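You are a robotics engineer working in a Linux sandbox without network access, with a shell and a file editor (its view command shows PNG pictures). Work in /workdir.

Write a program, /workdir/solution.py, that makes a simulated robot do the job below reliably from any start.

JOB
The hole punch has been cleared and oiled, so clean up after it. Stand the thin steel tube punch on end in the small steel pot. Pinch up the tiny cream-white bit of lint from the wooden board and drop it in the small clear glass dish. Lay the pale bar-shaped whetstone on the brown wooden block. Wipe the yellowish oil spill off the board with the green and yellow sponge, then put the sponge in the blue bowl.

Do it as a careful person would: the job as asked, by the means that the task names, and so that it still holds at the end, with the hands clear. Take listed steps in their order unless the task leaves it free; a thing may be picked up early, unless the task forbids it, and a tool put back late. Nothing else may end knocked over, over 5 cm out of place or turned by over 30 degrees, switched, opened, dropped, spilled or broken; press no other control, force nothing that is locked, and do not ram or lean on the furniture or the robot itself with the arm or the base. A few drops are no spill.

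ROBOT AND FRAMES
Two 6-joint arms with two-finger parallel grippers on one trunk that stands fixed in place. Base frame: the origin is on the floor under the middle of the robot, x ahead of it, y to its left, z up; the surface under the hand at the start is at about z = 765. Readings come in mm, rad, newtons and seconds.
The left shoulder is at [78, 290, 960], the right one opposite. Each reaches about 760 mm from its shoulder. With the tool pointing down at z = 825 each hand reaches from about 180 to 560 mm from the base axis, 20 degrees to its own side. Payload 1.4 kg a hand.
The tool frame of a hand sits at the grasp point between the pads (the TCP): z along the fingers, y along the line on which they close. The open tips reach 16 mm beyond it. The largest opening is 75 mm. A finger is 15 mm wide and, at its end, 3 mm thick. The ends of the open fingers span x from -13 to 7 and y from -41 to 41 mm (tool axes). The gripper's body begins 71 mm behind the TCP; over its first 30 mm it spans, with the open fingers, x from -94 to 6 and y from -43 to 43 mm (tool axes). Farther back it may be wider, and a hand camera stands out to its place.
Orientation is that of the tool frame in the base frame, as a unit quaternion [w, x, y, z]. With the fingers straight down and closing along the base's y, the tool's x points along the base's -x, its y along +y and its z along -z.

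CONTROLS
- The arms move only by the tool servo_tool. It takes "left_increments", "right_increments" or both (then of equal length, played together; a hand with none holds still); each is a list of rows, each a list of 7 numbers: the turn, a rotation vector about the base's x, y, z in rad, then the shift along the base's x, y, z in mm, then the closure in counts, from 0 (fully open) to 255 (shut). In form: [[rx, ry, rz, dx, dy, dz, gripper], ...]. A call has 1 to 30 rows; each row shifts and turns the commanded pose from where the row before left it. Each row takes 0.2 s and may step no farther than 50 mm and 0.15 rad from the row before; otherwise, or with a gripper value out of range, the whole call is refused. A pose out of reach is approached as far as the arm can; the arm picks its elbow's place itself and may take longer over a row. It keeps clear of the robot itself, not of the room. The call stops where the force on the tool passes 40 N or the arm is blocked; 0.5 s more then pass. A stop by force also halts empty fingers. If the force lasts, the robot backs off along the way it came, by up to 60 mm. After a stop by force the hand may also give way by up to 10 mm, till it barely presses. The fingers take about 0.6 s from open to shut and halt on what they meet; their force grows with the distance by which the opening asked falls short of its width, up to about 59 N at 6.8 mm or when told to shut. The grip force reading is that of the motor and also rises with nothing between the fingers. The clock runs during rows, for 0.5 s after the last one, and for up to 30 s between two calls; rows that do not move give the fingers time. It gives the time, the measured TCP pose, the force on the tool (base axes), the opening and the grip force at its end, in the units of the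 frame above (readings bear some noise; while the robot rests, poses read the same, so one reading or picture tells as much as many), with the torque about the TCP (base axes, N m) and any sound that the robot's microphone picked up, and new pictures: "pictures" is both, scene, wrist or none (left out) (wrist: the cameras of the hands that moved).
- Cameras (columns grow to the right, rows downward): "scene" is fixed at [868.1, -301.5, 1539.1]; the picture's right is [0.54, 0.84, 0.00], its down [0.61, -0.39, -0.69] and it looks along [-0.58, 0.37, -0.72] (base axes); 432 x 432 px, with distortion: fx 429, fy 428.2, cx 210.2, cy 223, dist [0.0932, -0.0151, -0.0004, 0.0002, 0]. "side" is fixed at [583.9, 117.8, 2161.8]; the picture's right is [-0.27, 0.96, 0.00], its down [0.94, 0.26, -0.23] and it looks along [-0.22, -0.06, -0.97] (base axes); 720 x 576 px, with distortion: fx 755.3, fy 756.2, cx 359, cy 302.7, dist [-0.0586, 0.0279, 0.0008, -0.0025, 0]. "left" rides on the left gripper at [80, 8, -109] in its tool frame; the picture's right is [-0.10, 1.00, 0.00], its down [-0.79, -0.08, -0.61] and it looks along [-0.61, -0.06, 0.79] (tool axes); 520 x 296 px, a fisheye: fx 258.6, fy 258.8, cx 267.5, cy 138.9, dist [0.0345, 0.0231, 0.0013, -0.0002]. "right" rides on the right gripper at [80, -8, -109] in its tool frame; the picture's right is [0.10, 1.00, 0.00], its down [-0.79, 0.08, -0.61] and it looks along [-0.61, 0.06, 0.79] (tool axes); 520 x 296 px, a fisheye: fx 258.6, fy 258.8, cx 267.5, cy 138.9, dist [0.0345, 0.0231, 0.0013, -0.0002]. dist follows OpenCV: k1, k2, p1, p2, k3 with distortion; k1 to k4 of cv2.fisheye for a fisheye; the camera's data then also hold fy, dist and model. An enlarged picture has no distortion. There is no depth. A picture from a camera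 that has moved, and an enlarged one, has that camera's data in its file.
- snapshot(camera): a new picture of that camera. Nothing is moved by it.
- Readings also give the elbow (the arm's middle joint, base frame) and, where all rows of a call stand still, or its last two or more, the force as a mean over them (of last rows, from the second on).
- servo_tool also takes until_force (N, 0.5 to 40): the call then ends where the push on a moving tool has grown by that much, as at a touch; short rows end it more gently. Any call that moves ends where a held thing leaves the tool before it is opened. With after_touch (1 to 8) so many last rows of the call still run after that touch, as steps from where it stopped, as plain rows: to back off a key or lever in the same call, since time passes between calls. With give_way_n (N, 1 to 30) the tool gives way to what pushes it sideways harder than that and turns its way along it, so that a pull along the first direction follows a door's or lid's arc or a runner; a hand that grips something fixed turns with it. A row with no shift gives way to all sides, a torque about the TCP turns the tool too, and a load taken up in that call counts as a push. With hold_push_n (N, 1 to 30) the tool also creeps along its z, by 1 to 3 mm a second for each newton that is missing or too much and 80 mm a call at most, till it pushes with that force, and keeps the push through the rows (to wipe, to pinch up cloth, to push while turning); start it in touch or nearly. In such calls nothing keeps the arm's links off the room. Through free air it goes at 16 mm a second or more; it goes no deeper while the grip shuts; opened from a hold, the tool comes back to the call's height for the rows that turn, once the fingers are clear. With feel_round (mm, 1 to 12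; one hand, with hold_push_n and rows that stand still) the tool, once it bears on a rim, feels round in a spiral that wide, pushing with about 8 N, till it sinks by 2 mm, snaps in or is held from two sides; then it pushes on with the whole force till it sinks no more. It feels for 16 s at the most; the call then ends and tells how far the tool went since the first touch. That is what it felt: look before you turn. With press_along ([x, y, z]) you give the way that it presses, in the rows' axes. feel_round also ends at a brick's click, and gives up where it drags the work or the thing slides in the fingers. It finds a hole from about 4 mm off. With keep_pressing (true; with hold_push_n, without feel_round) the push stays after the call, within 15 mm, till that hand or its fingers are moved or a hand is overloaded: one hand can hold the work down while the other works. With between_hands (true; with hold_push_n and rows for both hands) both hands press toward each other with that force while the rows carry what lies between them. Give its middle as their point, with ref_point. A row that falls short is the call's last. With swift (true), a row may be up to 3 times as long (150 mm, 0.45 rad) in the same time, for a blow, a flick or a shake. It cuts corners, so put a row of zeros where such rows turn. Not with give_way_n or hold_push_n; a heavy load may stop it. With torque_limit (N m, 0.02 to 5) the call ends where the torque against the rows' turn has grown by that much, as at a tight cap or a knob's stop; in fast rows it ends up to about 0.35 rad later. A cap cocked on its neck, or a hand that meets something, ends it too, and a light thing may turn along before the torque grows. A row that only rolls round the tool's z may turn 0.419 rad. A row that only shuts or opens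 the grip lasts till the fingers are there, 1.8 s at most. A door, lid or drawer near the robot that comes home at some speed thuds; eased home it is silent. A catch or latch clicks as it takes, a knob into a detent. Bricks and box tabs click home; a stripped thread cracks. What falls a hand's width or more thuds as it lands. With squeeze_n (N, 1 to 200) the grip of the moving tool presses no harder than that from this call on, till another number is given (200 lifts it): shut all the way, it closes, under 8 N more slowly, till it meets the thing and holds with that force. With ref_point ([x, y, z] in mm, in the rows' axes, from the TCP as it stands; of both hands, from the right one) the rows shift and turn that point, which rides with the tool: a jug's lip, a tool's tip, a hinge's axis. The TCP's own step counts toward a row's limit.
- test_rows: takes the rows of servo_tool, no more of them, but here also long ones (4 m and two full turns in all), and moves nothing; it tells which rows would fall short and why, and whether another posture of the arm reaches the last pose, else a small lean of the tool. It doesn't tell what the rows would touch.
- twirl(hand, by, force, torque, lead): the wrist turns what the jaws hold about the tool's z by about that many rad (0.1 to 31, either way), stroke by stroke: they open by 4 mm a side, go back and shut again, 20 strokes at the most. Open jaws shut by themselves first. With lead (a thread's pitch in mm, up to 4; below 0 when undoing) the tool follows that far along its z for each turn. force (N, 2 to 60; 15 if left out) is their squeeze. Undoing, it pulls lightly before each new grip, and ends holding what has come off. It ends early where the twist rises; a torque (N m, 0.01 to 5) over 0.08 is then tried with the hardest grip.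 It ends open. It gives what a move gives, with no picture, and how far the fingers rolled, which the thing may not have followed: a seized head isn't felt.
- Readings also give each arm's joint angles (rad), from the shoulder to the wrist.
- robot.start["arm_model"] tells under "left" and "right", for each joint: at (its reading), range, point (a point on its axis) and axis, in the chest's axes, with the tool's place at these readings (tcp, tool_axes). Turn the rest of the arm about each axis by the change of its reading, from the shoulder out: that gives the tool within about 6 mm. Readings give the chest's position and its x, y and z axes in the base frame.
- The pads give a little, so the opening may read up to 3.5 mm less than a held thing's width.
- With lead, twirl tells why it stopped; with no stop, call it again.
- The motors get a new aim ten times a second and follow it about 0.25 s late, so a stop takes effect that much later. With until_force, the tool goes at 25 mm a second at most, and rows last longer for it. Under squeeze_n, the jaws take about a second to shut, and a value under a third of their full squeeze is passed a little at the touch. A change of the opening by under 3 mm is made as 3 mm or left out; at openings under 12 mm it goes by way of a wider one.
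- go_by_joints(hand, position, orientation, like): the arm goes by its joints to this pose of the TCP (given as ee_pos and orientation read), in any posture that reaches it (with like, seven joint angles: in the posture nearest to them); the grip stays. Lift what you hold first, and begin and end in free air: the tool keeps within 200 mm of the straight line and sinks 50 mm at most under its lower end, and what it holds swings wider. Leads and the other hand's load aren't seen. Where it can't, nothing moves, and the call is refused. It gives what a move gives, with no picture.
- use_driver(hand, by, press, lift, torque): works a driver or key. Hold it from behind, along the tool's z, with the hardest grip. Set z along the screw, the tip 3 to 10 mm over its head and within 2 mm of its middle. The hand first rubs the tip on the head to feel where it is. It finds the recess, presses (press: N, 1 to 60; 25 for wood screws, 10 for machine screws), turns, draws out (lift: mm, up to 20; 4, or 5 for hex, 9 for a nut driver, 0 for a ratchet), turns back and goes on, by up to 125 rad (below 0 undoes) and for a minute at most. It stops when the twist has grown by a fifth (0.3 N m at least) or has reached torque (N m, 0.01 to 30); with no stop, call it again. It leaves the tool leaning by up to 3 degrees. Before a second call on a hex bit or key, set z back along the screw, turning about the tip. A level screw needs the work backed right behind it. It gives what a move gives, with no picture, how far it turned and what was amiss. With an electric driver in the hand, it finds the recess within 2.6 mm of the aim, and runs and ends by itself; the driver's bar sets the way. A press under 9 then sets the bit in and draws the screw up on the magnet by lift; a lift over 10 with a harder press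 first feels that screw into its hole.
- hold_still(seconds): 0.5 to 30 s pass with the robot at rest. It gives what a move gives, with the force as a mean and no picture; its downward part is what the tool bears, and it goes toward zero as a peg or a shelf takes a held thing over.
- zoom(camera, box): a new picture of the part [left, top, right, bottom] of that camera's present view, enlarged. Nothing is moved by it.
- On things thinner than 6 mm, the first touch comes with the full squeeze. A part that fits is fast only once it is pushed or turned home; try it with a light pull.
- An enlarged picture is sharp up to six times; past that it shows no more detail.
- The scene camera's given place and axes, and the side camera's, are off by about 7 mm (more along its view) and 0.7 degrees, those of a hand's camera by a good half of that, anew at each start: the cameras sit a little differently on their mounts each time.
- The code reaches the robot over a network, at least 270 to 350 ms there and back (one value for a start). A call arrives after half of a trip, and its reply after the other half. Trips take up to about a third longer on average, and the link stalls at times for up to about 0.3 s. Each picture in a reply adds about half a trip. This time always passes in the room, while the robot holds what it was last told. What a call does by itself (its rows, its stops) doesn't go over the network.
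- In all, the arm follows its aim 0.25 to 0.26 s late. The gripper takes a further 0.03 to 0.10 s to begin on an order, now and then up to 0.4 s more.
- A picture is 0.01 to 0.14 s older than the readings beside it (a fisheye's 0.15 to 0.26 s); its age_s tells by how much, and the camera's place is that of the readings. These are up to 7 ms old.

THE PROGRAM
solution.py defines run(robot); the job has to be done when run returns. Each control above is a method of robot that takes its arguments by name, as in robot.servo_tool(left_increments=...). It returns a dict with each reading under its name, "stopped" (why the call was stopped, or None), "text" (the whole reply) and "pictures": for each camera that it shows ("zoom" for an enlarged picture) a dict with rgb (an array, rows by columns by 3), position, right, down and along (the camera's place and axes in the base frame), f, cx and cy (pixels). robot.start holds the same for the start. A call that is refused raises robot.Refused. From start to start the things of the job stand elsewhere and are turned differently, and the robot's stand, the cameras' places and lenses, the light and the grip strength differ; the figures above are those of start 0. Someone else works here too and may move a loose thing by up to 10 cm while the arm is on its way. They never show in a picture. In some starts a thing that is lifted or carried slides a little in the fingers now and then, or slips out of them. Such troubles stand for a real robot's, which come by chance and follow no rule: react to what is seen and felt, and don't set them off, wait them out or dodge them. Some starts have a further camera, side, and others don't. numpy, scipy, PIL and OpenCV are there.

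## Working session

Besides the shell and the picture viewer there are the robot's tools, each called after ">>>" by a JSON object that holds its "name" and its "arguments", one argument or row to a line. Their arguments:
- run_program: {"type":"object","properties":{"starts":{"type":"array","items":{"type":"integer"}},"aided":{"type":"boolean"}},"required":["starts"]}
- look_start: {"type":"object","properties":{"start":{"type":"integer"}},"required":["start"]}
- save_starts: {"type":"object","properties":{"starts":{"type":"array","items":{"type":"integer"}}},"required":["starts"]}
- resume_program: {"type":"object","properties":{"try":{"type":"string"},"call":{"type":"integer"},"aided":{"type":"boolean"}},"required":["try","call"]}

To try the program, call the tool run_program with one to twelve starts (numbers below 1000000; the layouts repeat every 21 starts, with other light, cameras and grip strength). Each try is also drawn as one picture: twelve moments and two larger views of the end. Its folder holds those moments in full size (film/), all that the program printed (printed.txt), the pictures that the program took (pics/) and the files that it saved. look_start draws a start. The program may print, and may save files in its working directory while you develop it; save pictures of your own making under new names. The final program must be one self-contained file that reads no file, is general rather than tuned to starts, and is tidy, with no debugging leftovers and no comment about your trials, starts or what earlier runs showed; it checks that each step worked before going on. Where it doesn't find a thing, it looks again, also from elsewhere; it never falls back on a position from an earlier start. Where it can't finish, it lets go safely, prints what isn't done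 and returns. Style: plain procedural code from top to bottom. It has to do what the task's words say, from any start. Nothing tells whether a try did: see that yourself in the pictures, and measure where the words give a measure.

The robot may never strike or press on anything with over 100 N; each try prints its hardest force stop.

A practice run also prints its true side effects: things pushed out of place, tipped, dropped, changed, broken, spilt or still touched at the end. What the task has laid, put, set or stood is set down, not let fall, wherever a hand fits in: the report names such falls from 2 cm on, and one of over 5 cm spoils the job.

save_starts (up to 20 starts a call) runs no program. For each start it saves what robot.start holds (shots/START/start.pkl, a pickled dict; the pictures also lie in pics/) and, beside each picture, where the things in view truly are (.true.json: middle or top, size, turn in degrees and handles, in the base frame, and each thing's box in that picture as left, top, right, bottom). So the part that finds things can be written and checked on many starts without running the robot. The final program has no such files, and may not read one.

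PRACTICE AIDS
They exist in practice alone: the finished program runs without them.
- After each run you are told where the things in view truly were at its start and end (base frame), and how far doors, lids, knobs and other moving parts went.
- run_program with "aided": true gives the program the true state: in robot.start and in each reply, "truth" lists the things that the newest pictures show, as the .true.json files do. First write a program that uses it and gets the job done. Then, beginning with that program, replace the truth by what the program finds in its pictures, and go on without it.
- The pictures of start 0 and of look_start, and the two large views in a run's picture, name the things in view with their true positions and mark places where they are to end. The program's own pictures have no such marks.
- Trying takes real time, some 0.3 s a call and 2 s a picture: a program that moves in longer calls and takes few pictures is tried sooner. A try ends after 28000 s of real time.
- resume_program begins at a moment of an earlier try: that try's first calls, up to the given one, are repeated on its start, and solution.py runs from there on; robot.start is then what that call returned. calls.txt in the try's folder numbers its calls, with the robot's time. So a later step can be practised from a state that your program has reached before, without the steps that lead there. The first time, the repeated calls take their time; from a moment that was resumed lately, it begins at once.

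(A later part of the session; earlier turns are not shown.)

```bash
cd /workdir; wc -l core.py; diff core.py core_v8.py; cat mkprobe.py; ls
```

```text
1182 core.py
734,743d733
< def find_in_front(job, name):
<     """A tall thing that stands in front of a plainer one, and so is partly left out of the view with that."""
<     thing = SHAPES[name][0] > 20 and find(job, name, job.tiles)
<     if not thing:
<         return None
<     others = [job.things[other] for other in plainer_than(job, name) if other in job.things]
<     gaps = [outside(other.name, other.yaw, *(body_of(thing) - other.top).T[:2]).min() for other in others]
<     return thing if min(gaps, default=0) > -12 else None
< 
< 
751d740
<             new = new or find_in_front(job, name)
802,810d790
< def is_hemmed_in(job, place, axes):
<     """Whether the map shows something dark, such as a strap, where the fingertips come down for this grasp."""
<     tips, heading = place + 12 * axes[:, 2], heading_and_pitch(axes)[0]
<     grid = level_grid(around(tips, 70), BOARD + 2, 1)
<     view = against_board(*top_view(job.tiles, grid), off_board(job, grid) < 0, 100)
<     along, across = (abs((grid - tips) @ unit(heading + turn)) for turn in (0, 90))
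<     return np.percentile(view[(along < 8) & (abs(across - 14) < 5), 0], 8) < -0.55
< 
< 
935,944d914
< def make_room(job, arm, place, axes):
<     """Set the fingertips down close beside a thing and spread them, to push aside what would be pinched with it."""
<     arm.opening = 22
<     lower(job, arm, place, axes, (22, 10))
<     touch_down(job, arm, place, axes)
<     grip(job, arm, 56)
<     lift(job, arm, place[2] + 24, 10)
<     grip(job, arm, 22)
< 
< 
958,959d927
<         if is_hemmed_in(job, place, axes):
<             make_room(job, arm, place, axes)
import sys
from cmdtrace import *
run,call,body=sys.argv[1],int(sys.argv[2]),open(sys.argv[3]).read()
R=rec(run); S=R[0][3]
C={h:[np.array(S[h+'_ee_pos']),Q(S[h+'_orientation'])] for h in ('left','right')}
for r in R:
    if r[2]=='servo_tool' and r[0]<=call:
        h='left' if 'left_increments' in r[5] else 'right'
        for row in np.array(r[5][h+'_increments']): C[h]=[C[h][0]+row[3:6],turned(row[:3])@C[h][1]]
nxt=[r for r in R if r[2]=='servo_tool' and r[0]>call][0]
src=open('core.py').read()+f'''
np.set_printoptions(suppress=True,linewidth=200,precision=3)
_S={ {k:S[k] for k in ("arm_model","chest position")}!r}
H={h!r}; C=[np.array({C[h][0].tolist()}),np.array({C[h][1].tolist()})]
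NEXT=np.array({nxt[5][h+"_increments"]})[:,:6]
Z=[0]*6; LAST=[]
def run(robot):
    arm=make_arm(_S,H); arm.limits[2,0]=0.24
    T=[0]
    def go(rows,lab,**k):
        for row in np.array(rows,float): C[:]=[C[0]+row[3:6],turned(row[:3])@C[1]]
        d=robot.servo_tool(**{{H+'_increments':[[float(v) for v in x]+[255] for x in rows]}},**k)
        p=np.array(d[H+'_ee_pos']); O=Rotation.from_quat(np.roll(d[H+'_orientation'],-1)).as_matrix(); q=np.array(d[H+'_joint angles'])[JOINTS]
        fp,fo,_,_=forward(arm,q[None]); qc,_=inverse(arm,(C[0]-p+fp[0])[None],(C[1]@O.T@fo[0])[None])
        print(lab,len(rows),round(d['t']-T[0],1),'p',p.round(),'lead',(C[0]-p).round(),round(np.linalg.norm(C[0]-p),1),round(np.degrees(np.linalg.norm(turn_between(O,C[1]))),1),(qc[0]-q)[1:4],np.round(d[H+'_contact_force']),(d['stopped'] or '')[:60]); T[0]=d['t']
        LAST[:]=[d]; return d["stopped"]
'''+''.join('    '+l+'\n' for l in body.split('\n'))
open('solution.py','w').write(src)
b1.txt
bench.py
cam.py
cmdtrace.py
core.py
core015.py
core016.py
core021.py
core_v1.py
core_v2.py
core_v3.py
core_v4.py
core_v5.py
core_v6.py
core_v7.py
core_v8.py
d1.py
d10.py
d11.py
d12.py
d13.py
d14.py
d15.py
d16.py
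d17.py
d18.py
d19.py
d2.py
d20.py
d21.py
d22.py
d23.py
d24.py
d25.py
d26.py
d27.py
d28.py
d29.py
d3.py
d30.py
d31.py
d32.py
d33.py
d34.py
d35.py
d4.py
d40.py
d42.py
d43.py
d44.py
d45.py
d46.pkl
d46.py
d5.py
d50.py
d51.py
d52.py
d53.py
d54.py
d55.py
d56.py
d57.py
d58.py
d59.py
d6.py
d60.py
d61.py
d62.py
d63.py
d64.py
d7.py
d8.py
d9.py
data.py
devlib.py
ds
e1.py
e2.py
e3.py
ev.py
evs.py
fin.py
fin2.py
jq.py
kin.py
lg.sh
mk41.py
mkprobe.py
mkrs.py
mkrs2.py
mont.py
o1.txt
o2.txt
obs.pkl
pick.py
pics
r1.py
r2.py
r3.py
r4.py
r5.py
r6.py
ref.npy
ref.py
reg.py
replay.py
rg.py
rs
runs
rv.py
rv2.py
see.py
sets.py
shim.py
shim2.py
shots
sm.sh
solution.py
start0
tab.py
ur.py
ur2.py
ur3.py
v
```

```bash
cd /workdir; sed -n 1,420p core.py
```

```text
"""Clean up after the hole punch.

The scene camera maps the board and finds the things on it. Before each grasp and each release the
hand's camera is matched to that map, which tells where the hand truly is. Lengths are in mm,
headings and pitches in degrees, joint angles in rad.
"""
import contextlib
import itertools
from types import SimpleNamespace

import cv2
import numpy as np
from scipy.optimize import least_squares
from scipy.spatial import ConvexHull
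from scipy.spatial.transform import Rotation

BOARD = 765.0
WORK_AREA = (170, 770, -470, 540)
UP = np.array([0.0, 0.0, 1.0])

# Height, length and width of each thing, whether it is round, and the least score that counts as seen.
# The things are looked for in this order, the plainest first.
SHAPES = {
    "bowl": (56, 140, 140, True, 0.45),
    "sponge": (32, 88, 58, False, 0.40),
    "block": (22, 118, 68, False, 0.42),
    "pot": (50, 48, 48, True, 0.52),
    "stone": (45, 197, 38, False, 0.42),
    "dish": (17, 53, 53, True, 0.31),
    "oil": (0, 62, 62, True, 0.35),
    "punch": (3, 78, 7, False, 0.40),
    "lint": (3, 8, 8, True, 0.40),
}

# The things that the hand's camera places better than the map does, and the least score for that.
SEEN_CLOSE = {"punch": 0.22, "lint": 0.24, "sponge": 0.5}

# How each thing is taken and put down, in the job's order.
# pad: the place along the fingers that grips it, at `level` over the board and `shifts` from its middle;
# pitches: the leans of the hand, the best first; widths: the openings that mean it is held;
# squeeze: the grip in N; weight: what the arm has to bear, in N;
# rest: the height over the board at which it is let go; it comes from `rise` above and `slant` short of there,
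# after a look at the goal from `aside` back along its way.
HANDLING = {
    "punch": SimpleNamespace(goal="pot", pad=12, level=4, shifts=(17,), pitches=(-28, -22, -15, -8, 0),
                             opening=30, squeeze=200, widths=(2, 10), weight=0,
                             rest=21, rise=72, slant=10, aside=75, release=18),
    "lint": SimpleNamespace(goal="dish", pad=13, level=3, shifts=(0,), pitches=(0, 10, 20, 30, 40),
                            opening=27, squeeze=200, widths=(1, 12), weight=0,
                            rest=16, rise=20, slant=0, aside=0, release=24),
    "stone": SimpleNamespace(goal="block", pad=0, level=32, shifts=(0, -8), pitches=range(15, 56, 5),
                             opening=50, squeeze=200, widths=(25, 48), weight=6.5,
                             rest=22, rise=28, slant=0, aside=75, release=50),
    "sponge": SimpleNamespace(goal="bowl", pad=0, level=27, shifts=(0,), pitches=(10, 0, 20, 30, 40),
                              opening=75, squeeze=12, widths=(15, 66), weight=0,
                              rest=24, rise=52, slant=0, aside=0, release=75),
}

JOINTS = [0, 1, 3, 4, 5, 6]
STIFFNESS = np.array([80, 80, 80, 10, 10, 10]) * 1000.0
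ERROR_SPREAD = np.array([0.015, 0.015, 0.015, 0.04, 0.04, 0.05, 10, 10, 4])
PLAY = np.array([0, 0.016, 0.009, 0.008, 0, 0])
PLAY_PER_NEWTON = np.array([0, 0.002, 0.0015, 0.005, 0, 0])
LEAST_ELBOW = 0.62


class Setback(Exception):
    """A step went wrong and has to be begun again."""


# ---------------------------------------------------------------- geometry

def unit(yaw):
    a = np.radians(yaw)
    return np.array([np.cos(a), np.sin(a), 0.0])


def facing(heading, pitch):
    """The tool's axes with the fingers down and leaning by `pitch` toward `heading`."""
    return Rotation.from_euler("ZY", [heading, -pitch], degrees=True).as_matrix() @ np.diag([-1.0, 1, -1])


def heading_and_pitch(axes):
    heading = np.degrees(np.arctan2(-axes[0, 1], axes[1, 1]))
    return heading, np.degrees(np.arctan2(axes[:, 2] @ unit(heading), -axes[2, 2]))


def turned(rotvec):
    return Rotation.from_rotvec(rotvec).as_matrix()


def turn_between(start, end):
    return Rotation.from_matrix(end @ np.swapaxes(start, -1, -2)).as_rotvec()


def step_between(start, end):
    return np.r_[turn_between(start[1], end[1]), end[0] - start[0]]


def outside(name, yaw, x, y):
    """How far the offsets x, y from a thing's middle lie outside its outline."""
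    _, length, width, is_round, _ = SHAPES[name]
    if is_round:
        return np.hypot(x, y) - width / 2
    c, s, _ = unit(yaw)
    return np.maximum(abs(c * x + s * y) - length / 2, abs(c * y - s * x) - width / 2)


def body_of(thing):
    """Points round the top and the foot of a thing."""
    height, length, width, is_round, _ = SHAPES[thing.name]
    if is_round:
        rim = [unit(a) * width / 2 for a in range(0, 360, 20)]
    else:
        rim = [unit(thing.yaw) * u * length + unit(thing.yaw + 90) * v * width
               for u in np.linspace(-0.5, 0.5, 11) for v in (-0.5, 0, 0.5)]
    return np.vstack([thing.top + rim, thing.top + rim - height * UP])


def moved_to(thing, place):
    return SimpleNamespace(name=thing.name, top=np.r_[place[:2], thing.top[2]], yaw=thing.yaw, score=thing.score)


def hand_parts(opening):
    """Points on the two fingers, the gripper's body and its camera, in the tool frame."""
    profile = ((16, -4, 3), (0, -13, 6), (-15, -30, 10), (-30, -48, 15), (-43, -65, 20), (-55, -80, 24), (-71, -94, 24))
    fingers = [[(x, side * (opening / 2 + y), z) for z, back, thick in profile
                for x in np.linspace(back, 6, 4) for y in (0, thick)] for side in (-1, 1)]
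    body = list(itertools.product(np.linspace(-94, 6, 5), np.linspace(-55, 55, 5), (-71, -100, -130)))
    camera = list(itertools.product((35, 65, 96), (-24, 0, 24), (-92, -126)))
    return [np.array(part, float) for part in (*fingers, body, camera)]


def clearance(job, points, places, axes, skip):
    """For each pose, the least distance from the tool's points to the things that are not skipped."""
    world = places[:, None] + points @ np.swapaxes(axes, 1, 2)
    gaps = [np.maximum(outside(t.name, t.yaw, world[..., 0] - t.top[0], world[..., 1] - t.top[1]),
                       world[..., 2] - t.top[2]).min(1)
            for name, t in job.things.items() if name not in (*skip, "oil", "lint")]
    return np.min(gaps + [np.full(len(places), 100.0)], 0)


# ---------------------------------------------------------------- pictures

def project(cam, points):
    d = (np.asarray(points, float) - cam["position"]) @ np.array([cam["right"], cam["down"], cam["along"]]).T
    depth = np.maximum(d[..., 2], 1e-3)
    x, y = d[..., 0] / depth, d[..., 1] / depth
    k, scale = cam.get("dist"), 1
    if k is not None and cam["model"] == "fisheye":
        r = np.hypot(x, y) + 1e-9
        scale = np.arctan(r) * np.polyval([k[3], k[2], k[1], k[0], 1], np.arctan(r) ** 2) / r
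    elif k is not None:
        scale = np.polyval([k[4], k[1], k[0], 1], np.minimum(x * x + y * y, 1.5))
    return np.stack([cam["cx"] + cam["f"] * x * scale, cam["cy"] + cam.get("fy", cam["f"]) * y * scale], -1)


def carried(cam, axes, place):
    """The camera turned by `axes` about the origin and then shifted to `place`."""
    return dict(cam, position=axes @ cam["position"] + place, **{k: axes @ cam[k] for k in ("right", "down", "along")})


def hide(cam, bodies, margin):
    """The camera with these convex bodies, grown by the margin, left out of its view."""
    clear = cam.get("clear", np.ones(cam["rgb"].shape[:2], np.uint8)).copy()
    grow = margin * np.vstack([np.eye(3), -np.eye(3)])
    for body in bodies:
        points = (body[:, None] + grow).reshape(-1, 3)
        points = points[(points - cam["position"]) @ cam["along"] > 5]
        if len(points):
            cv2.fillConvexPoly(clear, cv2.convexHull(project(cam, points).clip(-9999, 9999).astype(np.int32)), 0)
    return dict(cam, clear=clear)


def around(place, half):
    return (max(place[0] - half, WORK_AREA[0] - 40), min(place[0] + half, WORK_AREA[1] + 40),
            max(place[1] - half, WORK_AREA[2] - 40), min(place[1] + half, WORK_AREA[3] + 40))


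def level_grid(area, z, step):
    x, y = np.meshgrid(np.arange(area[0], area[1], step), np.arange(area[2], area[3], step), indexing="ij")
    return np.stack([x, y, np.full(x.shape, float(z))], -1)


def blur(image, sigma):
    return cv2.GaussianBlur(image, (0, 0), sigma)


def top_view(cams, grid):
    """The pictures laid onto a level grid: the logarithms of the colours, and where the grid is seen."""
    total = np.zeros(grid.shape, np.float32)
    weight = np.zeros(grid.shape[:2], np.float32)
    step = grid[1, 0, 0] - grid[0, 0, 0]
    for cam in cams:
        uv = project(cam, grid).astype(np.float32).clip(-9, 9999)
        distance = np.linalg.norm(grid - cam["position"], axis=-1)
        seen = cv2.remap(hide(cam, [], 0)["clear"], uv, None, cv2.INTER_NEAREST)
        seen *= distance < 3.5 * (cam["position"][2] - grid[0, 0, 2])
        if seen.any():
            w = cv2.distanceTransform(seen, cv2.DIST_L2, 3).clip(0, 20)
            smooth = blur(cam["rgb"].astype(np.float32), 0.4 * step * cam["f"] / np.median(distance[seen > 0]))
            total += w[..., None] * cv2.remap(smooth, uv, None, cv2.INTER_LINEAR, borderMode=cv2.BORDER_REPLICATE)
            weight += w
    return np.log(total / (weight[..., None] + 1e-6) + 10), weight > 0


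def against_board(view, seen, board, size):
    """The view less the running median of the board's colours over `size` pixels."""
    board = board & seen if (board & seen).any() else seen
    filled = np.where(board[..., None], view, np.median(view[board], 0))
    median = cv2.medianBlur((filled * 45).round().astype(np.uint8), min(int(size) | 1, 151))
    return ((view - median / 45) * seen[..., None]).astype(np.float32)


def tint(name, view):
    """How much each spot has the colour of the thing: about 1 on it and 0 on the board."""
    r, g, b = view[..., 0], view[..., 1], view[..., 2]
    green, yellow = np.minimum(g - r, g - b + 0.3) / 0.4, (np.minimum(r, g) - b - 0.35) / 0.4
    return {"bowl": (b - r) / 0.6, "sponge": np.maximum(green, yellow.clip(None, 0.6)), "block": (r - g) / 0.15,
            "pot": -g / 0.9, "stone": (b - 0.6 * r) / 0.2, "dish": g, "oil": (2 * g - r - b) / 0.15,
            "punch": (b - r) / 0.15, "lint": np.minimum(r, b) / 0.4}[name]


def edge_field(view, seen, faint):
    """Edges as complex numbers: twice the gradient's angle, and of length 1 where they are not faint."""
    g = (cv2.Sobel(view, cv2.CV_32F, 0, 1) + 1j * cv2.Sobel(view, cv2.CV_32F, 1, 0)) / 8
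    return (g * g).mean(2) / ((abs(g) ** 2).mean(2) + faint ** 2) * cv2.erode(seen.astype(np.uint8), np.ones((3, 3)))


def mean_under(image, kernel):
    """At every place, the image's mean under the kernel; for complex ones, the part that agrees."""
    kernel = kernel / abs(kernel).sum()
    parts = [(image.real, kernel.real)] + [(image.imag, kernel.imag)] * np.iscomplexobj(image)
    return sum(cv2.filter2D(i.astype(np.float32), -1, k.astype(np.float32), borderType=cv2.BORDER_CONSTANT)
               for i, k in parts)


def board_edges(tiles):
    """The edges of the largest wood-coloured region, as half planes."""
    grid = level_grid(WORK_AREA, BOARD, 4)
    view, seen = top_view(tiles, grid)
    view = view - np.median(view[seen], 0)
    wood = seen & (abs(view[..., 0] - view[..., 2]) < 0.15) & (view[..., 1] > -0.6)
    wood = cv2.morphologyEx(wood.astype(np.uint8), cv2.MORPH_OPEN, np.ones((7, 7)))
    _, labels, stats, _ = cv2.connectedComponentsWithStats(cv2.dilate(wood, np.ones((9, 9))))
    return ConvexHull(grid[(labels == 1 + stats[1:, 4].argmax()) & (wood > 0)][:, :2]).equations


def off_board(job, points):
    return (points[..., :2] @ job.edges[:, :2].T + job.edges[:, 2]).max(-1)


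def best_match(job, name, cams, centre, reach, step, yaws, lift):
    """The place and turn within reach of the centre at which the thing's outline and colour fit best."""
    height, length, width, is_round, _ = SHAPES[name]
    grid = level_grid(around(centre, reach + length / 2 + width / 4 + height + 35), BOARD + lift + height, step)
    view, seen = top_view(cams, grid)
    best = SimpleNamespace(name=name, top=centre, yaw=0, score=0.0)
    if not seen.any():
        return best
    edges = edge_field(view, seen, 0.02 if name == "dish" else 0.035)
    board = off_board(job, grid) < 8
    view = against_board(view, seen, board, (30 + 3 * width + 1.5 * length) / step)
    colour = tint(name, view).clip(-0.15, 1.3)
    clutter = np.where(seen, abs(view @ [[0, 3, 0], [0.7, -3, -1.5], [0, 0, 1.5]]).max(2).clip(0, 0.6), 0.12)
    allowed = board & (np.linalg.norm((grid - centre)[..., :2], axis=-1) <= reach)
    eye = cams[0]["position"]
    foot = (eye - centre)[:2] * height / (eye[2] - BOARD - lift)
    band = 4 + width / 8
    n = int((np.hypot(length, width) / 2 + np.linalg.norm(foot) + max(3 * band, 24)) / step) + 2
    x, y = np.mgrid[-n:n + 1, -n:n + 1] * step
    for yaw in [0] if is_round else yaws:
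        c, s, _ = unit(yaw)
        along, across = c * x + s * y, c * y - s * x
        top = outside(name, yaw, x, y)
        taper = 20 if name == "bowl" else 0
        body = np.min([outside(name, yaw, x - t * foot[0], y - t * foot[1]) + t * taper
                       for t in np.linspace(0, 1, 9)], 0)
        normal = np.gradient(top, step, axis=0) + 1j * np.gradient(top, step, axis=1)
        rim = normal ** 2 * np.exp(-(top / max(0.8 * step, 0.02 * width + 0.8)) ** 2 / 2)
        outline = mean_under(edges, rim)
        if name == "stone":
            halves = [mean_under(edges, rim * (side * across > 0)) for side in (-1, 1)]
            outline = np.minimum(outline, 1.8 * np.minimum(*halves))
        if name == "dish":
            spoke = x - 0.55 * foot[0] + 1j * (y - 0.55 * foot[1])
            star = np.exp(8j * np.angle(spoke)) * (abs(spoke) > 4) * (abs(spoke) < 16)
            fine = colour - blur(colour, 2 / step)
            contrast = 1.3 * np.hypot(mean_under(fine, star.real), mean_under(fine, star.imag))
            contrast /= mean_under(abs(fine), abs(star)) + 0.02
        else:
            ring = (body > band / 3) & (body < 4 * band / 3)
            sector = (across > 0) + 2 * (along > 0) * is_round
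            beside = np.array([mean_under(colour, ring * (sector == k) * 1.0) for k in np.unique(sector)])
            contrast = mean_under(colour, (top < 0) * 1.0) - (beside.mean(0) if name == "pot" else beside.max(0))
        score = contrast if name == "oil" else np.sqrt(outline.clip(0) * contrast.clip(0))
        if name == "stone":
            streak = (abs(along) < 50) * (abs(across) < 14) * np.where(abs(across) < 4.5, -2.1, 1)
            score *= 0.7 + 0.3 * (mean_under(view[..., 1], streak) / 0.06).clip(0, 1)
        if name == "punch":
            lengthwise = (edges * np.exp(-2j * np.radians(yaw + 90))).real + 0.5 * ~seen
            ends = [(abs(along - end) < 9) * (abs(across) < 7) * 1.0 for end in (-54, 54)]
            sides = [(abs(along) < 35) * (abs(across - side) < 3) * 1.0 for side in (-16, -10, 10, 16)]
            score -= (np.max([mean_under(lengthwise, end) for end in ends], 0) - 0.15).clip(0)
            score -= 1.5 * (np.max([mean_under(clutter, side) for side in sides], 0) - 0.13).clip(0)
            score -= 0.3 * (mean_under(tint(name, view), (top < 0) * 1.0) - 1.3).clip(0)
        if name in ("dish", "lint"):
            score -= 2 * (mean_under(clutter, (body > 0.7 * band) * (body < 3 * band) * 1.0) - 0.1).clip(0)
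        at = np.unravel_index((score * allowed).argmax(), score.shape)
        if allowed[at] and score[at] > best.score:
            best = SimpleNamespace(name=name, top=grid[at], yaw=yaw, score=float(score[at]))
    return best


def find(job, name, cams, near=None, reach=700, lift=0, least=None):
    """The thing as these pictures show it, within reach of where `near` is, or None."""
    centre, yaw = (near.top, near.yaw) if near else (np.r_[np.reshape(WORK_AREA, (2, 2)).mean(1), BOARD], 0)
    step = 1.25 if name in ("dish", "punch", "lint") else 2 if name in ("pot", "oil") else 4
    rough = best_match(job, name, cams, centre, reach, step, yaw + np.arange(-90, 90, 6), lift)
    thing = best_match(job, name, cams, rough.top, 12, min(step, 2), rough.yaw + np.arange(-6, 7, 1.5), lift)
    return thing if max(rough.score, thing.score) >= (least or SHAPES[name][4]) else None


def grain(cams, grid):
    """The fine texture of the top view, and where it is seen."""
    view, seen = top_view(cams, grid)
    w = seen.astype(np.float32)
    fine, coarse = (blur(view.mean(2) * w, s) / (blur(w, s) + 1e-4) for s in (0.7, 5))
    return np.tanh((fine - coarse) * w / 0.08), seen


def spot_fits(cam, tiles, grid, half, search, stride):
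    """Spots of the board as the camera places them, and how well each fits the map at every shift."""
    mine, seen = grain([cam], grid)
    mapped, known = grain(tiles, grid)
    mapped = cv2.copyMakeBorder(mapped, search, search, search, search, cv2.BORDER_CONSTANT)
    spots, fits = [], []
    for i, j in itertools.product(range(half, grid.shape[0] - half, stride), range(half, grid.shape[1] - half, stride)):
        patch = np.s_[i - half:i + half + 1, j - half:j + half + 1]
        if (seen[patch] & known[patch]).mean() >= 0.85:
            window = mapped[i - half:i + half + 2 * search + 1, j - half:j + half + 2 * search + 1]
            spots.append(grid[i, j])
            fits.append(cv2.matchTemplate(window, mine[patch], cv2.TM_CCOEFF_NORMED))
    return np.array(spots), np.array(fits)


def best_shift(fit):
    """The shift at which a spot fits best; endless if it fits badly there or may fit better farther out."""
    _, peak, _, (b, a) = cv2.minMaxLoc(fit)
    if peak < 0.4 or not (0 < a < len(fit) - 1 and 0 < b < len(fit) - 1):
        return np.full(2, np.inf)
    low, high = fit[[a - 1, a], [b, b - 1]], fit[[a + 1, a], [b, b + 1]]
    return np.array([a, b]) - len(fit) // 2 + (low - high) / (2 * (low + high - 2 * peak) - 1e-9)


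def spot_slides(cam, spots, place):
    """How far each spot slides over the board for each unit of the tool's shift and turn."""
    rays = (spots - cam["position"])[:, None]
    moves = np.hstack([np.tile(np.eye(3), (len(spots), 1, 1)), np.cross(np.eye(3), (spots - place)[:, None])])
    return (moves - rays * moves[..., 2:] / rays[..., 2:])[..., :2].transpose(0, 2, 1)


def best_guess(slides, fits, shifts, so_far, noise):
    """Of many changes, each guessed from three spots, the one that is small and makes all of the spots fit."""
    threes = np.random.default_rng(0).choice(np.flatnonzero(np.isfinite(shifts[:, 0])), (1500, 3))
    effects = slides[threes].reshape(-1, 6, 6)
    pulls = (shifts[threes].reshape(-1, 1, 6) @ effects)[:, 0] - noise ** 2 * so_far
    guesses = np.linalg.solve(effects.transpose(0, 2, 1) @ effects + noise ** 2 * np.eye(6), pulls[..., None])[..., 0]
    guesses[0] = 0
    fits = np.pad(fits.clip(0), ((0, 0), (1, 1), (1, 1)))
    cells = ((slides @ guesses.T).T.round().astype(int) + len(fits[0]) // 2).clip(0, len(fits[0]) - 1)
    scores = 2 * (fits[np.arange(len(fits)), cells[:, 0], cells[:, 1]] ** 2).sum(1) - ((guesses + so_far) ** 2).sum(1)
    return guesses[scores.argmax()]


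def register(lens, place, axes, tiles, spread):
    """The tool's shift and turn, of about this spread, that make its camera's picture agree with the map, or None."""
    def camera(change):
        return carried(lens, turned(change[3:]) @ axes, place + change[:3])

    change = np.zeros(6)
    area = around(place + 70 * axes[:, 2], 230 + (place[2] - BOARD) / 2)
    for step, half, search, stride, tolerance in ((2.5, 12, 26, 5, 1.6), (2.5, 12, 8, 6, 1), (1.25, 18, 5, 10, 1.2)):
        cam = camera(change)
        spots, fits = spot_fits(cam, tiles, level_grid(area, BOARD, step), half, search, stride)
        shifts = np.array([best_shift(fit) for fit in fits])
        if np.isfinite(shifts).sum() < 20:
            return None
        slides = spot_slides(cam, spots, place) * spread / step
        guess = best_guess(slides, fits, shifts, change / spread, tolerance / 2)
        agree = np.linalg.norm(slides @ guess - shifts, axis=1) < tolerance
        if agree.sum() < 8:
            return None
        pixels, mapped = project(cam, spots[agree]), spots[agree] + step * shifts[agree] @ np.eye(2, 3)
        change = least_squares(lambda c: np.r_[(project(camera(c), mapped) - pixels).ravel(), 1.5 * c / spread],
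                               change + guess * spread, loss="soft_l1", x_scale=[2] * 3 + [0.01] * 3).x
    return change if agree.sum() >= 22 else None


def lens_shift(lens):
    """How far the camera truly sits from its given place, by the outline of the open fingers, and a score."""
    outer = ((40.3, 12), (41.3, 10), (42.2, 5), (43, 0), (44, -5), (45, -10), (46.7, -15), (48.5, -20), (50.5, -25),
             (52.5, -30))
    inner = ((36.2, 10), (35.2, 5), (34.2, 0), (33.2, -5))
    pairs = ([((y - 1.2, z), (y + 1.2, z)) for y, z in outer] + [((y + 1.2, z), (y - 1.2, z)) for y, z in inner]
             + [((38.6, 12), (38.6, 17.5))] * 4)
    points = np.array([[(6, side * pair[k][0], pair[k][1]) for side in (-1, 1) for pair in pairs] for k in (0, 1)])
    light = blur(np.log(lens["rgb"].mean(2).astype(np.float32) + 10), 0.6)
    axes = np.array([lens["right"], lens["down"], lens["along"]])
    shift = np.zeros(3)
    for across, along in ((np.arange(-11, 11.1, 0.5), np.arange(-10, 11, 2)),
                          (np.arange(-0.6, 0.7, 0.2), np.arange(-2, 2.1, 0.5))):
        trials = shift + np.array(list(itertools.product(across, across, along))) @ axes
        on, off = (cv2.remap(light, uv, None, cv2.INTER_LINEAR)
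                   for uv in project(lens, points[:, None] - trials[None, :, None]).astype(np.float32))
        scores = (off - on).clip(-0.3, 0.9).mean(1)
        shift = trials[scores.argmax()]
    return shift, scores.max()
```

```bash
cd /workdir; sed -n 420,830p core.py
```

```text
# ---------------------------------------------------------------- the arms

def make_arm(start, side):
    model = start["arm_model"][side]
    chest = np.array(start["chest position"])
    axes = np.array(model["axis"])[JOINTS]
    limits = np.array(model["range"])[JOINTS] + [0.04, -0.04]
    limits[2, 0] = LEAST_ELBOW
    return SimpleNamespace(
        side=side, sign=1 if side == "left" else -1, at=np.array(model["at"])[JOINTS], limits=limits,
        pivots=np.array(model["point"])[JOINTS] + chest, axes=axes / np.linalg.norm(axes, axis=1)[:, None],
        tcp=np.array(model["tcp"]) + chest, tool=Rotation.from_matrix(np.array(model["tool_axes"]).T).as_matrix(),
        error=np.zeros(9), mount=np.zeros(3), mount_score=0.45, opening=75, weight=0, load=None)


def forward(arm, q):
    """For rows of joint angles: the tool's places and axes, the Jacobians and the joints' places."""
    turn, shift = np.eye(3)[None], np.zeros((len(q), 3))
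    axes, pivots = [], []
    for i in range(6):
        pivots.append(turn @ arm.pivots[i] + shift)
        turn = turn @ turned(np.outer(q[:, i] - arm.at[i], arm.axes[i]))
        shift = pivots[i] - turn @ arm.pivots[i]
        axes.append(turn @ arm.axes[i])
    places, axes, pivots = turn @ arm.tcp + shift, np.stack(axes, 1), np.stack(pivots, 1)
    jacobians = np.concatenate([np.cross(axes, places[:, None] - pivots), axes], 2).transpose(0, 2, 1)
    return places, turn @ arm.tool, jacobians, pivots


def inverse(arm, places, axes):
    """The joint readings that bring the tool nearest to these poses on the map, and what they miss by."""
    q = np.tile(arm.at, (len(places), 1))
    scale = np.array([1, 1, 1, 400, 400, 400])
    for _ in range(30):
        at, turn, jacobians, _ = forward(arm, q + arm.error[:6])
        miss = np.hstack([places - arm.error[6:] - at, turn_between(turn, axes)]) * scale
        jacobians = jacobians * scale[:, None]
        pull = (miss[:, None] @ jacobians)[:, 0]
        free = np.where(pull < 0, q > arm.limits[:, 0], q < arm.limits[:, 1])
        jacobians = jacobians * free[:, None]
        damped = jacobians.transpose(0, 2, 1) @ jacobians + 25 * np.eye(6)
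        step = np.linalg.solve(damped, (pull * free)[..., None])[..., 0]
        q = np.clip(q + step / np.maximum(1, abs(step).max(1, keepdims=True) / 0.4), *arm.limits.T)
    return q, np.linalg.norm(miss, axis=1)


def joints(job, arm):
    return np.array(job.now[arm.side + "_joint angles"])[None, JOINTS]


def pose(job, arm):
    """Where the tool truly is on the map, as far as is known."""
    places, axes, _, _ = forward(arm, joints(job, arm) + arm.error[:6])
    return places[0] + arm.error[6:], axes[0]


def bearing(arm, place):
    return np.degrees(np.arctan2(place[1] - arm.pivots[0, 1], place[0] - arm.pivots[0, 0]))


def tool_points(opening, load):
    return np.vstack(hand_parts(opening) + ([load.points] if load else []))


def command_for(arm, q):
    """The pose to ask for so that the soft joints come to rest at q under the weight in the hand."""
    places, axes, _, _ = forward(arm, q + forward(arm, q)[2][:, 2] * arm.weight / STIFFNESS)
    return places[0], axes[0]


def overshoot(arm, q):
    """How far beyond q each joint has to be led to rise there against gravity and friction."""
    return np.sign(forward(arm, q)[2][:, 2]) * (PLAY + PLAY_PER_NEWTON * arm.weight)


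def rows_between(start, end, speed):
    """Equal turns and shifts from one pose to another, by `speed` mm a row unless that would take long."""
    step = step_between(start, end)
    turn, shift = np.linalg.norm(step[:3]), np.linalg.norm(step[3:])
    rows = int(max(min(max(shift / speed, turn / (0.04 + speed / 400)), 19), shift / 45, turn / 0.14)) + 1
    return [step / rows] * rows


def servo(job, arm, steps, **options):
    """Play these turns and shifts. A lost load is a setback, and so is a stop, unless the arm has merely sagged."""
    rows = [[*map(float, step), round(255 * (1 - arm.opening / 75))] for step in steps]
    for first in range(0, len(rows), 30):
        job.now = job.robot.servo_tool(**{arm.side + "_increments": rows[first:first + 30]}, **options)
        if arm.load and job.now[arm.side + "_width"] < HANDLING[arm.load.name].widths[0]:
            name, arm.load, arm.weight = arm.load.name, None, 0
            job.things[name] = moved_to(job.things[name], pose(job, arm)[0])
            raise Setback(f"the {name} left the fingers")
        if job.now["stopped"] and arm.weight and "blocked" in job.now["stopped"]:
            return
        if job.now["stopped"]:
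            arm.weight = 0
            raise Setback(job.now["stopped"])


def move(job, arm, place, axes, speed=40):
    """Go straight to a pose.

    A joint that works against gravity is led beyond its aim and then eased. Under a weight all of them are, and
    gently: a hand that is left hanging far below its command counts as blocked, and then sags.
    """
    now, goal = joints(job, arm), inverse(arm, place[None], axes[None])[0]
    start = command_for(arm, now)
    arm.weight = HANDLING[arm.load.name].weight if arm.load else 0
    beyond = overshoot(arm, goal)
    beyond *= (np.sign(beyond) * (goal - now) > 0.001) | (arm.weight > 0)
    peak = command_for(arm, goal + beyond)
    ease, pause = step_between(peak, command_for(arm, goal)), [np.zeros(6)] * 2
    ending = pause + [ease / 6] * 6 + pause if arm.weight else pause + [ease] if beyond.any() else []
    servo(job, arm, rows_between(start, peak, speed) + ending)


def lift(job, arm, height, speed):
    """Go straight up to a height, and make up for what the soft joints leave of the way."""
    place, axes = pose(job, arm)
    for _ in range(3):
        sag = 30 if arm.weight and job.now["stopped"] else 0
        move(job, arm, np.r_[place[:2], height + sag], axes, speed)
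        if pose(job, arm)[0][2] > height - 8:
            break


def lower(job, arm, place, axes, heights):
    """Come down on a place by stages; each makes up for what the joints' friction left of the one before."""
    for height in heights:
        for _ in range(2):
            move(job, arm, np.r_[place[:2], min(place[2] + height, pose(job, arm)[0][2])], axes, 10)
            miss = pose(job, arm)[0] - place - height * UP
            if np.linalg.norm(miss[:2]) < 3.5 and miss[2] < 5:
                break


def touch_down(job, arm, place, axes):
    """From just above a place on the board, go on down until the board stops the tool."""
    move(job, arm, place - 4 * UP, axes, 7)
    for _ in range(5):
        height = pose(job, arm)[0][2]
        servo(job, arm, [[0, 0, 0, 0, 0, -4]])
        if height - pose(job, arm)[0][2] < 1.5 and height < place[2] + 9:
            break


def lay_down(job, arm, place, axes, rise):
    """Take the load over its place and down, and cease to bear it, without a halt in which the arm could sag."""
    start, start_axes = pose(job, arm)
    places = np.array([np.r_[start[:2], max(start[2], place[2] + rise)], place + rise * UP, place - 3 * UP, place])
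    q = inverse(arm, places, np.array([start_axes, axes, axes, axes]))[0]
    q[:2] += overshoot(arm, q[:2])
    arm.weight *= 0.7  # the joints' friction bears the rest
    poses = [command_for(arm, angles[None]) for angles in (joints(job, arm)[0], *q[:3])]
    arm.weight = 0
    poses.append(command_for(arm, q[3:]))
    legs = zip(poses, poses[1:], (16, 14, 9, 10))
    servo(job, arm, [row for start, end, speed in legs for row in rows_between(start, end, speed)])


def grip(job, arm, opening, **options):
    arm.opening = opening
    servo(job, arm, np.zeros((3, 6)), **options)


def travel(job, arm, place, axes):
    """Go to a pose by the lowest way that keeps clear of the board and the things on it."""
    start, start_axes = pose(job, arm)
    points = tool_points(job.now[arm.side + "_width"], arm.load)
    share = np.linspace(0, 1, 30)[:, None]
    turns = turned(share * turn_between(start_axes, axes)) @ start_axes
    for height in np.arange(min(start[2], place[2]), 1000, 10):
        first, last = (np.r_[p[:2], max(p[2], height)] for p in (start, place))
        way = first + share * (last - first)
        lowest = (way[:, 2:] + turns[:, 2] @ points.T).min()
        if lowest > BOARD + 25 and clearance(job, points, way, turns, [arm.load.name] if arm.load else []).min() > 20:
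            break
    speed = 18 if arm.weight else 28 if arm.load else 40
    if first[2] > start[2] + 3:
        lift(job, arm, first[2], speed)
    move(job, arm, last, axes, speed)
    if last[2] > place[2] + 3:
        move(job, arm, place, axes, speed)


def park(job, arm):
    """Take the arm out of the scene camera's view of the board."""
    place = arm.pivots[0] * [1, 1, 0] + 260 * unit(55 * arm.sign) + (BOARD + 195) * UP
    if np.linalg.norm(pose(job, arm)[0] - place) > 60:
        travel(job, arm, place, facing(55 * arm.sign, 15))


# ---------------------------------------------------------------- looking

def scene_pictures(job, area, span):
    """Enlarged pictures, each about `span` mm wide, that cover the area, with the robot left out of them."""
    cam = job.robot.start["pictures"]["scene"]
    size = np.array(cam["rgb"].shape[1::-1])
    grid = level_grid(area, BOARD + 20, 20).reshape(-1, 3)
    uv = project(cam, grid)
    uv = uv[((uv >= 0) & (uv < size)).all(1)]
    if len(uv) < 10:
        return []
    low, extent = uv.min(0), np.ptp(uv, axis=0)
    counts = np.ceil(extent / (span * cam["f"] / np.linalg.norm(grid.mean(0) - cam["position"]))).astype(int)
    side = int((extent / counts).max()) + 4
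    pictures = []
    for corner in itertools.product(*(np.linspace(a, a + b - side, n) for a, b, n in zip(low, extent, counts))):
        left, top = np.clip(corner, 0, size - side).astype(int).tolist()
        if ((uv > [left, top]) & (uv < [left + side, top + side])).all(1).sum() > 8:
            reply = job.robot.zoom(camera="scene", box=[left, top, left + side, top + side])
            pictures.append(reply["pictures"]["zoom"])
    for arm in job.arms:
        place, axes = pose(job, arm)
        pivots = forward(arm, joints(job, arm) + arm.error[:6])[3][0] + arm.error[6:]
        links = [pivots[i:i + 2] for i in range(5)]
        hand = [place + part @ axes.T for part in hand_parts(job.now[arm.side + "_width"])]
        load = [place + arm.load.points @ axes.T] if arm.load else []
        pictures = [hide(hide(hide(picture, links, 65), hand, 7), load, 12) for picture in pictures]
    return pictures


def hand_picture(job, arm, picture=None):
    """A picture of the hand's camera, placed on the map; what that takes corrects the arm's model."""
    if not picture and not arm.weight:
        job.now = job.robot.hold_still(seconds=1.5)  # the view of a stretched arm takes that long to settle
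    picture = picture or job.robot.snapshot(camera=arm.side)["pictures"][arm.side]
    read_axes = Rotation.from_quat(np.roll(job.now[arm.side + "_orientation"], -1)).as_matrix()
    lens = carried(picture, read_axes.T, -read_axes.T @ job.now[arm.side + "_ee_pos"])
    width = job.now[arm.side + "_width"]
    if width > 74:
        shift, score = lens_shift(lens)
        if score > arm.mount_score:
            arm.mount, arm.mount_score = shift, score
    lens = hide(carried(lens, np.eye(3), arm.mount), hand_parts(width)[:3] + ([arm.load.points] if arm.load else []), 4)
    change = register(lens, *pose(job, arm), job.tiles, np.repeat([6, 0.02] if arm.error.any() else [25, 0.06], 3))
    if change is not None:
        effect = np.hstack([forward(arm, joints(job, arm) + arm.error[:6])[2][0], np.eye(6, 3)]) * ERROR_SPREAD
        noise = np.diag([0.5, 0.5, 0.5, 0.003, 0.003, 0.003]) ** 2
        arm.error = arm.error + ERROR_SPREAD * (effect.T @ np.linalg.solve(effect @ effect.T + noise, change))
    place, axes = pose(job, arm)
    return carried(lens, axes, place)


def without_others(job, cams, names):
    bodies = [body_of(job.things[name]) for name in names if name in job.things and name != "oil"]
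    return [hide(cam, bodies, 7) for cam in cams]


def plainer_than(job, name):
    """The things that could be taken for this one, and those that are already put away."""
    order = list(SHAPES)
    return [other for other in order if other != name and (order.index(other) < order.index(name) or other in job.done)]


def survey(job):
    """Map the board afresh with the arms out of the way."""
    for arm in job.arms:
        try:
            park(job, arm)
        except Setback as trouble:
            print("While clearing the view:", trouble)
    job.tiles = scene_pictures(job, WORK_AREA, 330)
    if job.edges is None:
        job.edges, job.old_tiles = board_edges(job.tiles), job.tiles


def changes(job):
    """The map divided by the old map: plain grey where nothing has changed."""
    return [dict(now, rgb=(130 * (now["rgb"] + 10.0) / (old["rgb"] + 10.0) - 10).clip(0, 255),
                 clear=now["clear"] & old["clear"]) for now, old in zip(job.tiles, job.old_tiles)]


def novelty(job, grid, slid=0):
    """How much lighter or darker each spot is than on the old map, since which it has slid by so much.

    Soft shadows and slight shifts do not count.
    """
    (before, known), (after, seen) = top_view(job.old_tiles, grid - slid), top_view(job.tiles, grid)
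    before, after = blur(before.mean(2), 0.8), blur(after.mean(2), 0.8)
    after -= blur((after - before) * (known & seen), 4 / (grid[1, 0, 0] - grid[0, 0, 0]))
    change = np.maximum(after - cv2.dilate(before, np.ones((3, 3))), cv2.erode(before, np.ones((3, 3))) - after)
    return change.clip(0) * (known & seen)


def new_speck(job, grid, weight, slid=0):
    """The lint, as a small spot that was not there on the old map, or None."""
    change = (novelty(job, grid, slid) / 0.2).clip(0, 1)
    distance = np.hypot(*np.mgrid[-30:31, -30:31]) * (grid[1, 0, 0] - grid[0, 0, 0])
    score = weight * (mean_under(change, (distance < 4.5) * 1.0) - mean_under(change, (abs(distance - 14) < 3) * 1.0))
    at = np.unravel_index(score.argmax(), score.shape)
    return SimpleNamespace(name="lint", top=grid[at], yaw=0, score=score[at]) if score[at] > 0.3 else None


def stray_lint(job, last):
    """The lint where it has fallen or sprung to on the board, or None; the place it has left has changed too."""
    grid = level_grid(WORK_AREA, last.top[2], 0.8)
    to_last, to_old = (np.linalg.norm((grid - t.top)[..., :2], axis=-1) for t in (last, job.old_things["lint"]))
    speck = new_speck(job, grid, (off_board(job, grid) < 0) * (to_old > 14) * (1 - to_last / 1000))
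    return speck and (find(job, "lint", job.tiles, speck, 6, 0, 0.1) or speck)


def find_again(job, old, cams, reach, least=None):
    """A thing that was seen before. What looked just so on the old map, where it did not lie, is something else."""
    before = [hide(cam, [body_of(job.old_things[old.name])], 7) for cam in job.old_tiles]
    for _ in range(3):
        new = find(job, old.name, cams, old, reach, 0, least)
        if not new or not find(job, old.name, before, new, 4, 0, 0.65 * new.score):
            return new
        cams = [hide(cam, [body_of(new)], 3) for cam in cams]
    return None


def find_in_front(job, name):
    """A tall thing that stands in front of a plainer one, and so is partly left out of the view with that."""
    thing = SHAPES[name][0] > 20 and find(job, name, job.tiles)
    if not thing:
        return None
    others = [job.things[other] for other in plainer_than(job, name) if other in job.things]
    gaps = [outside(other.name, other.yaw, *(body_of(thing) - other.top).T[:2]).min() for other in others]
    return thing if min(gaps, default=0) > -12 else None


def find_all(job):
    """Find on the map what is still to be dealt with."""
    for name in SHAPES:
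        if name not in job.done and not (name == "oil" and name in job.things):
            old = job.things.pop(name, None)
            cams = without_others(job, job.tiles, plainer_than(job, name))
            new = find_again(job, old, cams, 140, 0.8 * SHAPES[name][4]) if old else find(job, name, cams)
            new = new or find_in_front(job, name)
            if old and not new and name in HANDLING:
                new = stray_lint(job, old) if name == "lint" else find(job, name, changes(job), old, 700, 0, 0.33)
            if old and not new:
                new = find_again(job, old, cams, 700)
            if new:
                job.things[name] = new
                job.old_things.setdefault(name, new)


def search(job, name):
    """Look over the board with the hands' cameras for a thing that the scene camera does not show."""
    best = None
    for arm in job.arms:
        for heading, distance in itertools.product((15, -25, -60), (250, 400)):
            if best and best.score > 1.5 * SHAPES[name][4]:
                break
            place = arm.pivots[0] * [1, 1, 0] + distance * unit(heading * arm.sign) + (BOARD + 150) * UP
            travel(job, arm, place, facing(heading * arm.sign, 10))
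            cams = without_others(job, [hand_picture(job, arm)], plainer_than(job, name))
            if name in job.old_things:
                thing = find_again(job, job.old_things[name], cams, 700)
            else:
                thing = find(job, name, cams, least=0.8 * SHAPES[name][4] if name == "punch" else None)
            if thing and (not best or thing.score > best.score):
                best = thing
        park(job, arm)
    if not best:
        raise Setback(f"the {name} is nowhere to be seen")
    job.things[name] = best
    job.old_things.setdefault(name, best)


def is_where_mapped(job, thing, cams):
    """Whether the part of the thing that these pictures show fits its picture on the map best without a shift."""
    _, length, width, _, _ = SHAPES[thing.name]
    step = 1.25 if length < 80 else 2
    grid = level_grid(around(thing.top, length / 2 + 110), thing.top[2], step)
    (mapped, known), (now, seen) = grain(job.tiles, grid), grain(cams, grid)
    body = known & (outside(thing.name, thing.yaw, grid[..., 0] - thing.top[0], grid[..., 1] - thing.top[1]) < 4)
    if not body.any():
        return False
    x, y, w, h = cv2.boundingRect(body.astype(np.uint8))
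    share, product, power_now, power_mapped = (
        cv2.matchTemplate(np.float32(image), np.float32(kernel * body)[y:y + h, x:x + w], cv2.TM_CCORR) / body.sum()
        for image, kernel in ((seen, 1), (now, mapped), (now ** 2, 1), (seen, mapped ** 2)))
    fit = product / np.sqrt((power_now * power_mapped).clip(1e-6)) * share.clip(0) ** 0.25 * (share > 0.1)
    _, peak, _, at = cv2.minMaxLoc(fit)
    return peak > 0.25 and step * np.hypot(at[0] - x, at[1] - y) < 3 + width / 16


def is_hemmed_in(job, place, axes):
    """Whether the map shows something dark, such as a strap, where the fingertips come down for this grasp."""
    tips, heading = place + 12 * axes[:, 2], heading_and_pitch(axes)[0]
    grid = level_grid(around(tips, 70), BOARD + 2, 1)
    view = against_board(*top_view(job.tiles, grid), off_board(job, grid) < 0, 100)
    along, across = (abs((grid - tips) @ unit(heading + turn)) for turn in (0, 90))
    return np.percentile(view[(along < 8) & (abs(across - 14) < 5), 0], 8) < -0.55


def seems_moved(job, arm, name):
    """Look at the thing from where the hand is, and tell whether it seems to have left its place on the map.

    A thing that the hand hides may seem so as well; once it has been looked at afresh, its place is trusted.
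    """
    old = job.things[name]
    close = without_others(job, [hand_picture(job, arm)], plainer_than(job, name))
    new = name in SEEN_CLOSE and find(job, name, close, old, 12, 0, SEEN_CLOSE[name])
    if new and abs(new.yaw - old.yaw) < 25:
        job.things[name] = new
        return False
    if name in job.doubted or is_where_mapped(job, old, scene_pictures(job, around(old.top, 150), 480)):
        return False
    job.doubted.add(name)
    return True


def keep_map(job):
    """Let the present map be the old one, with which later maps are compared."""
    job.old_tiles = job.tiles
```

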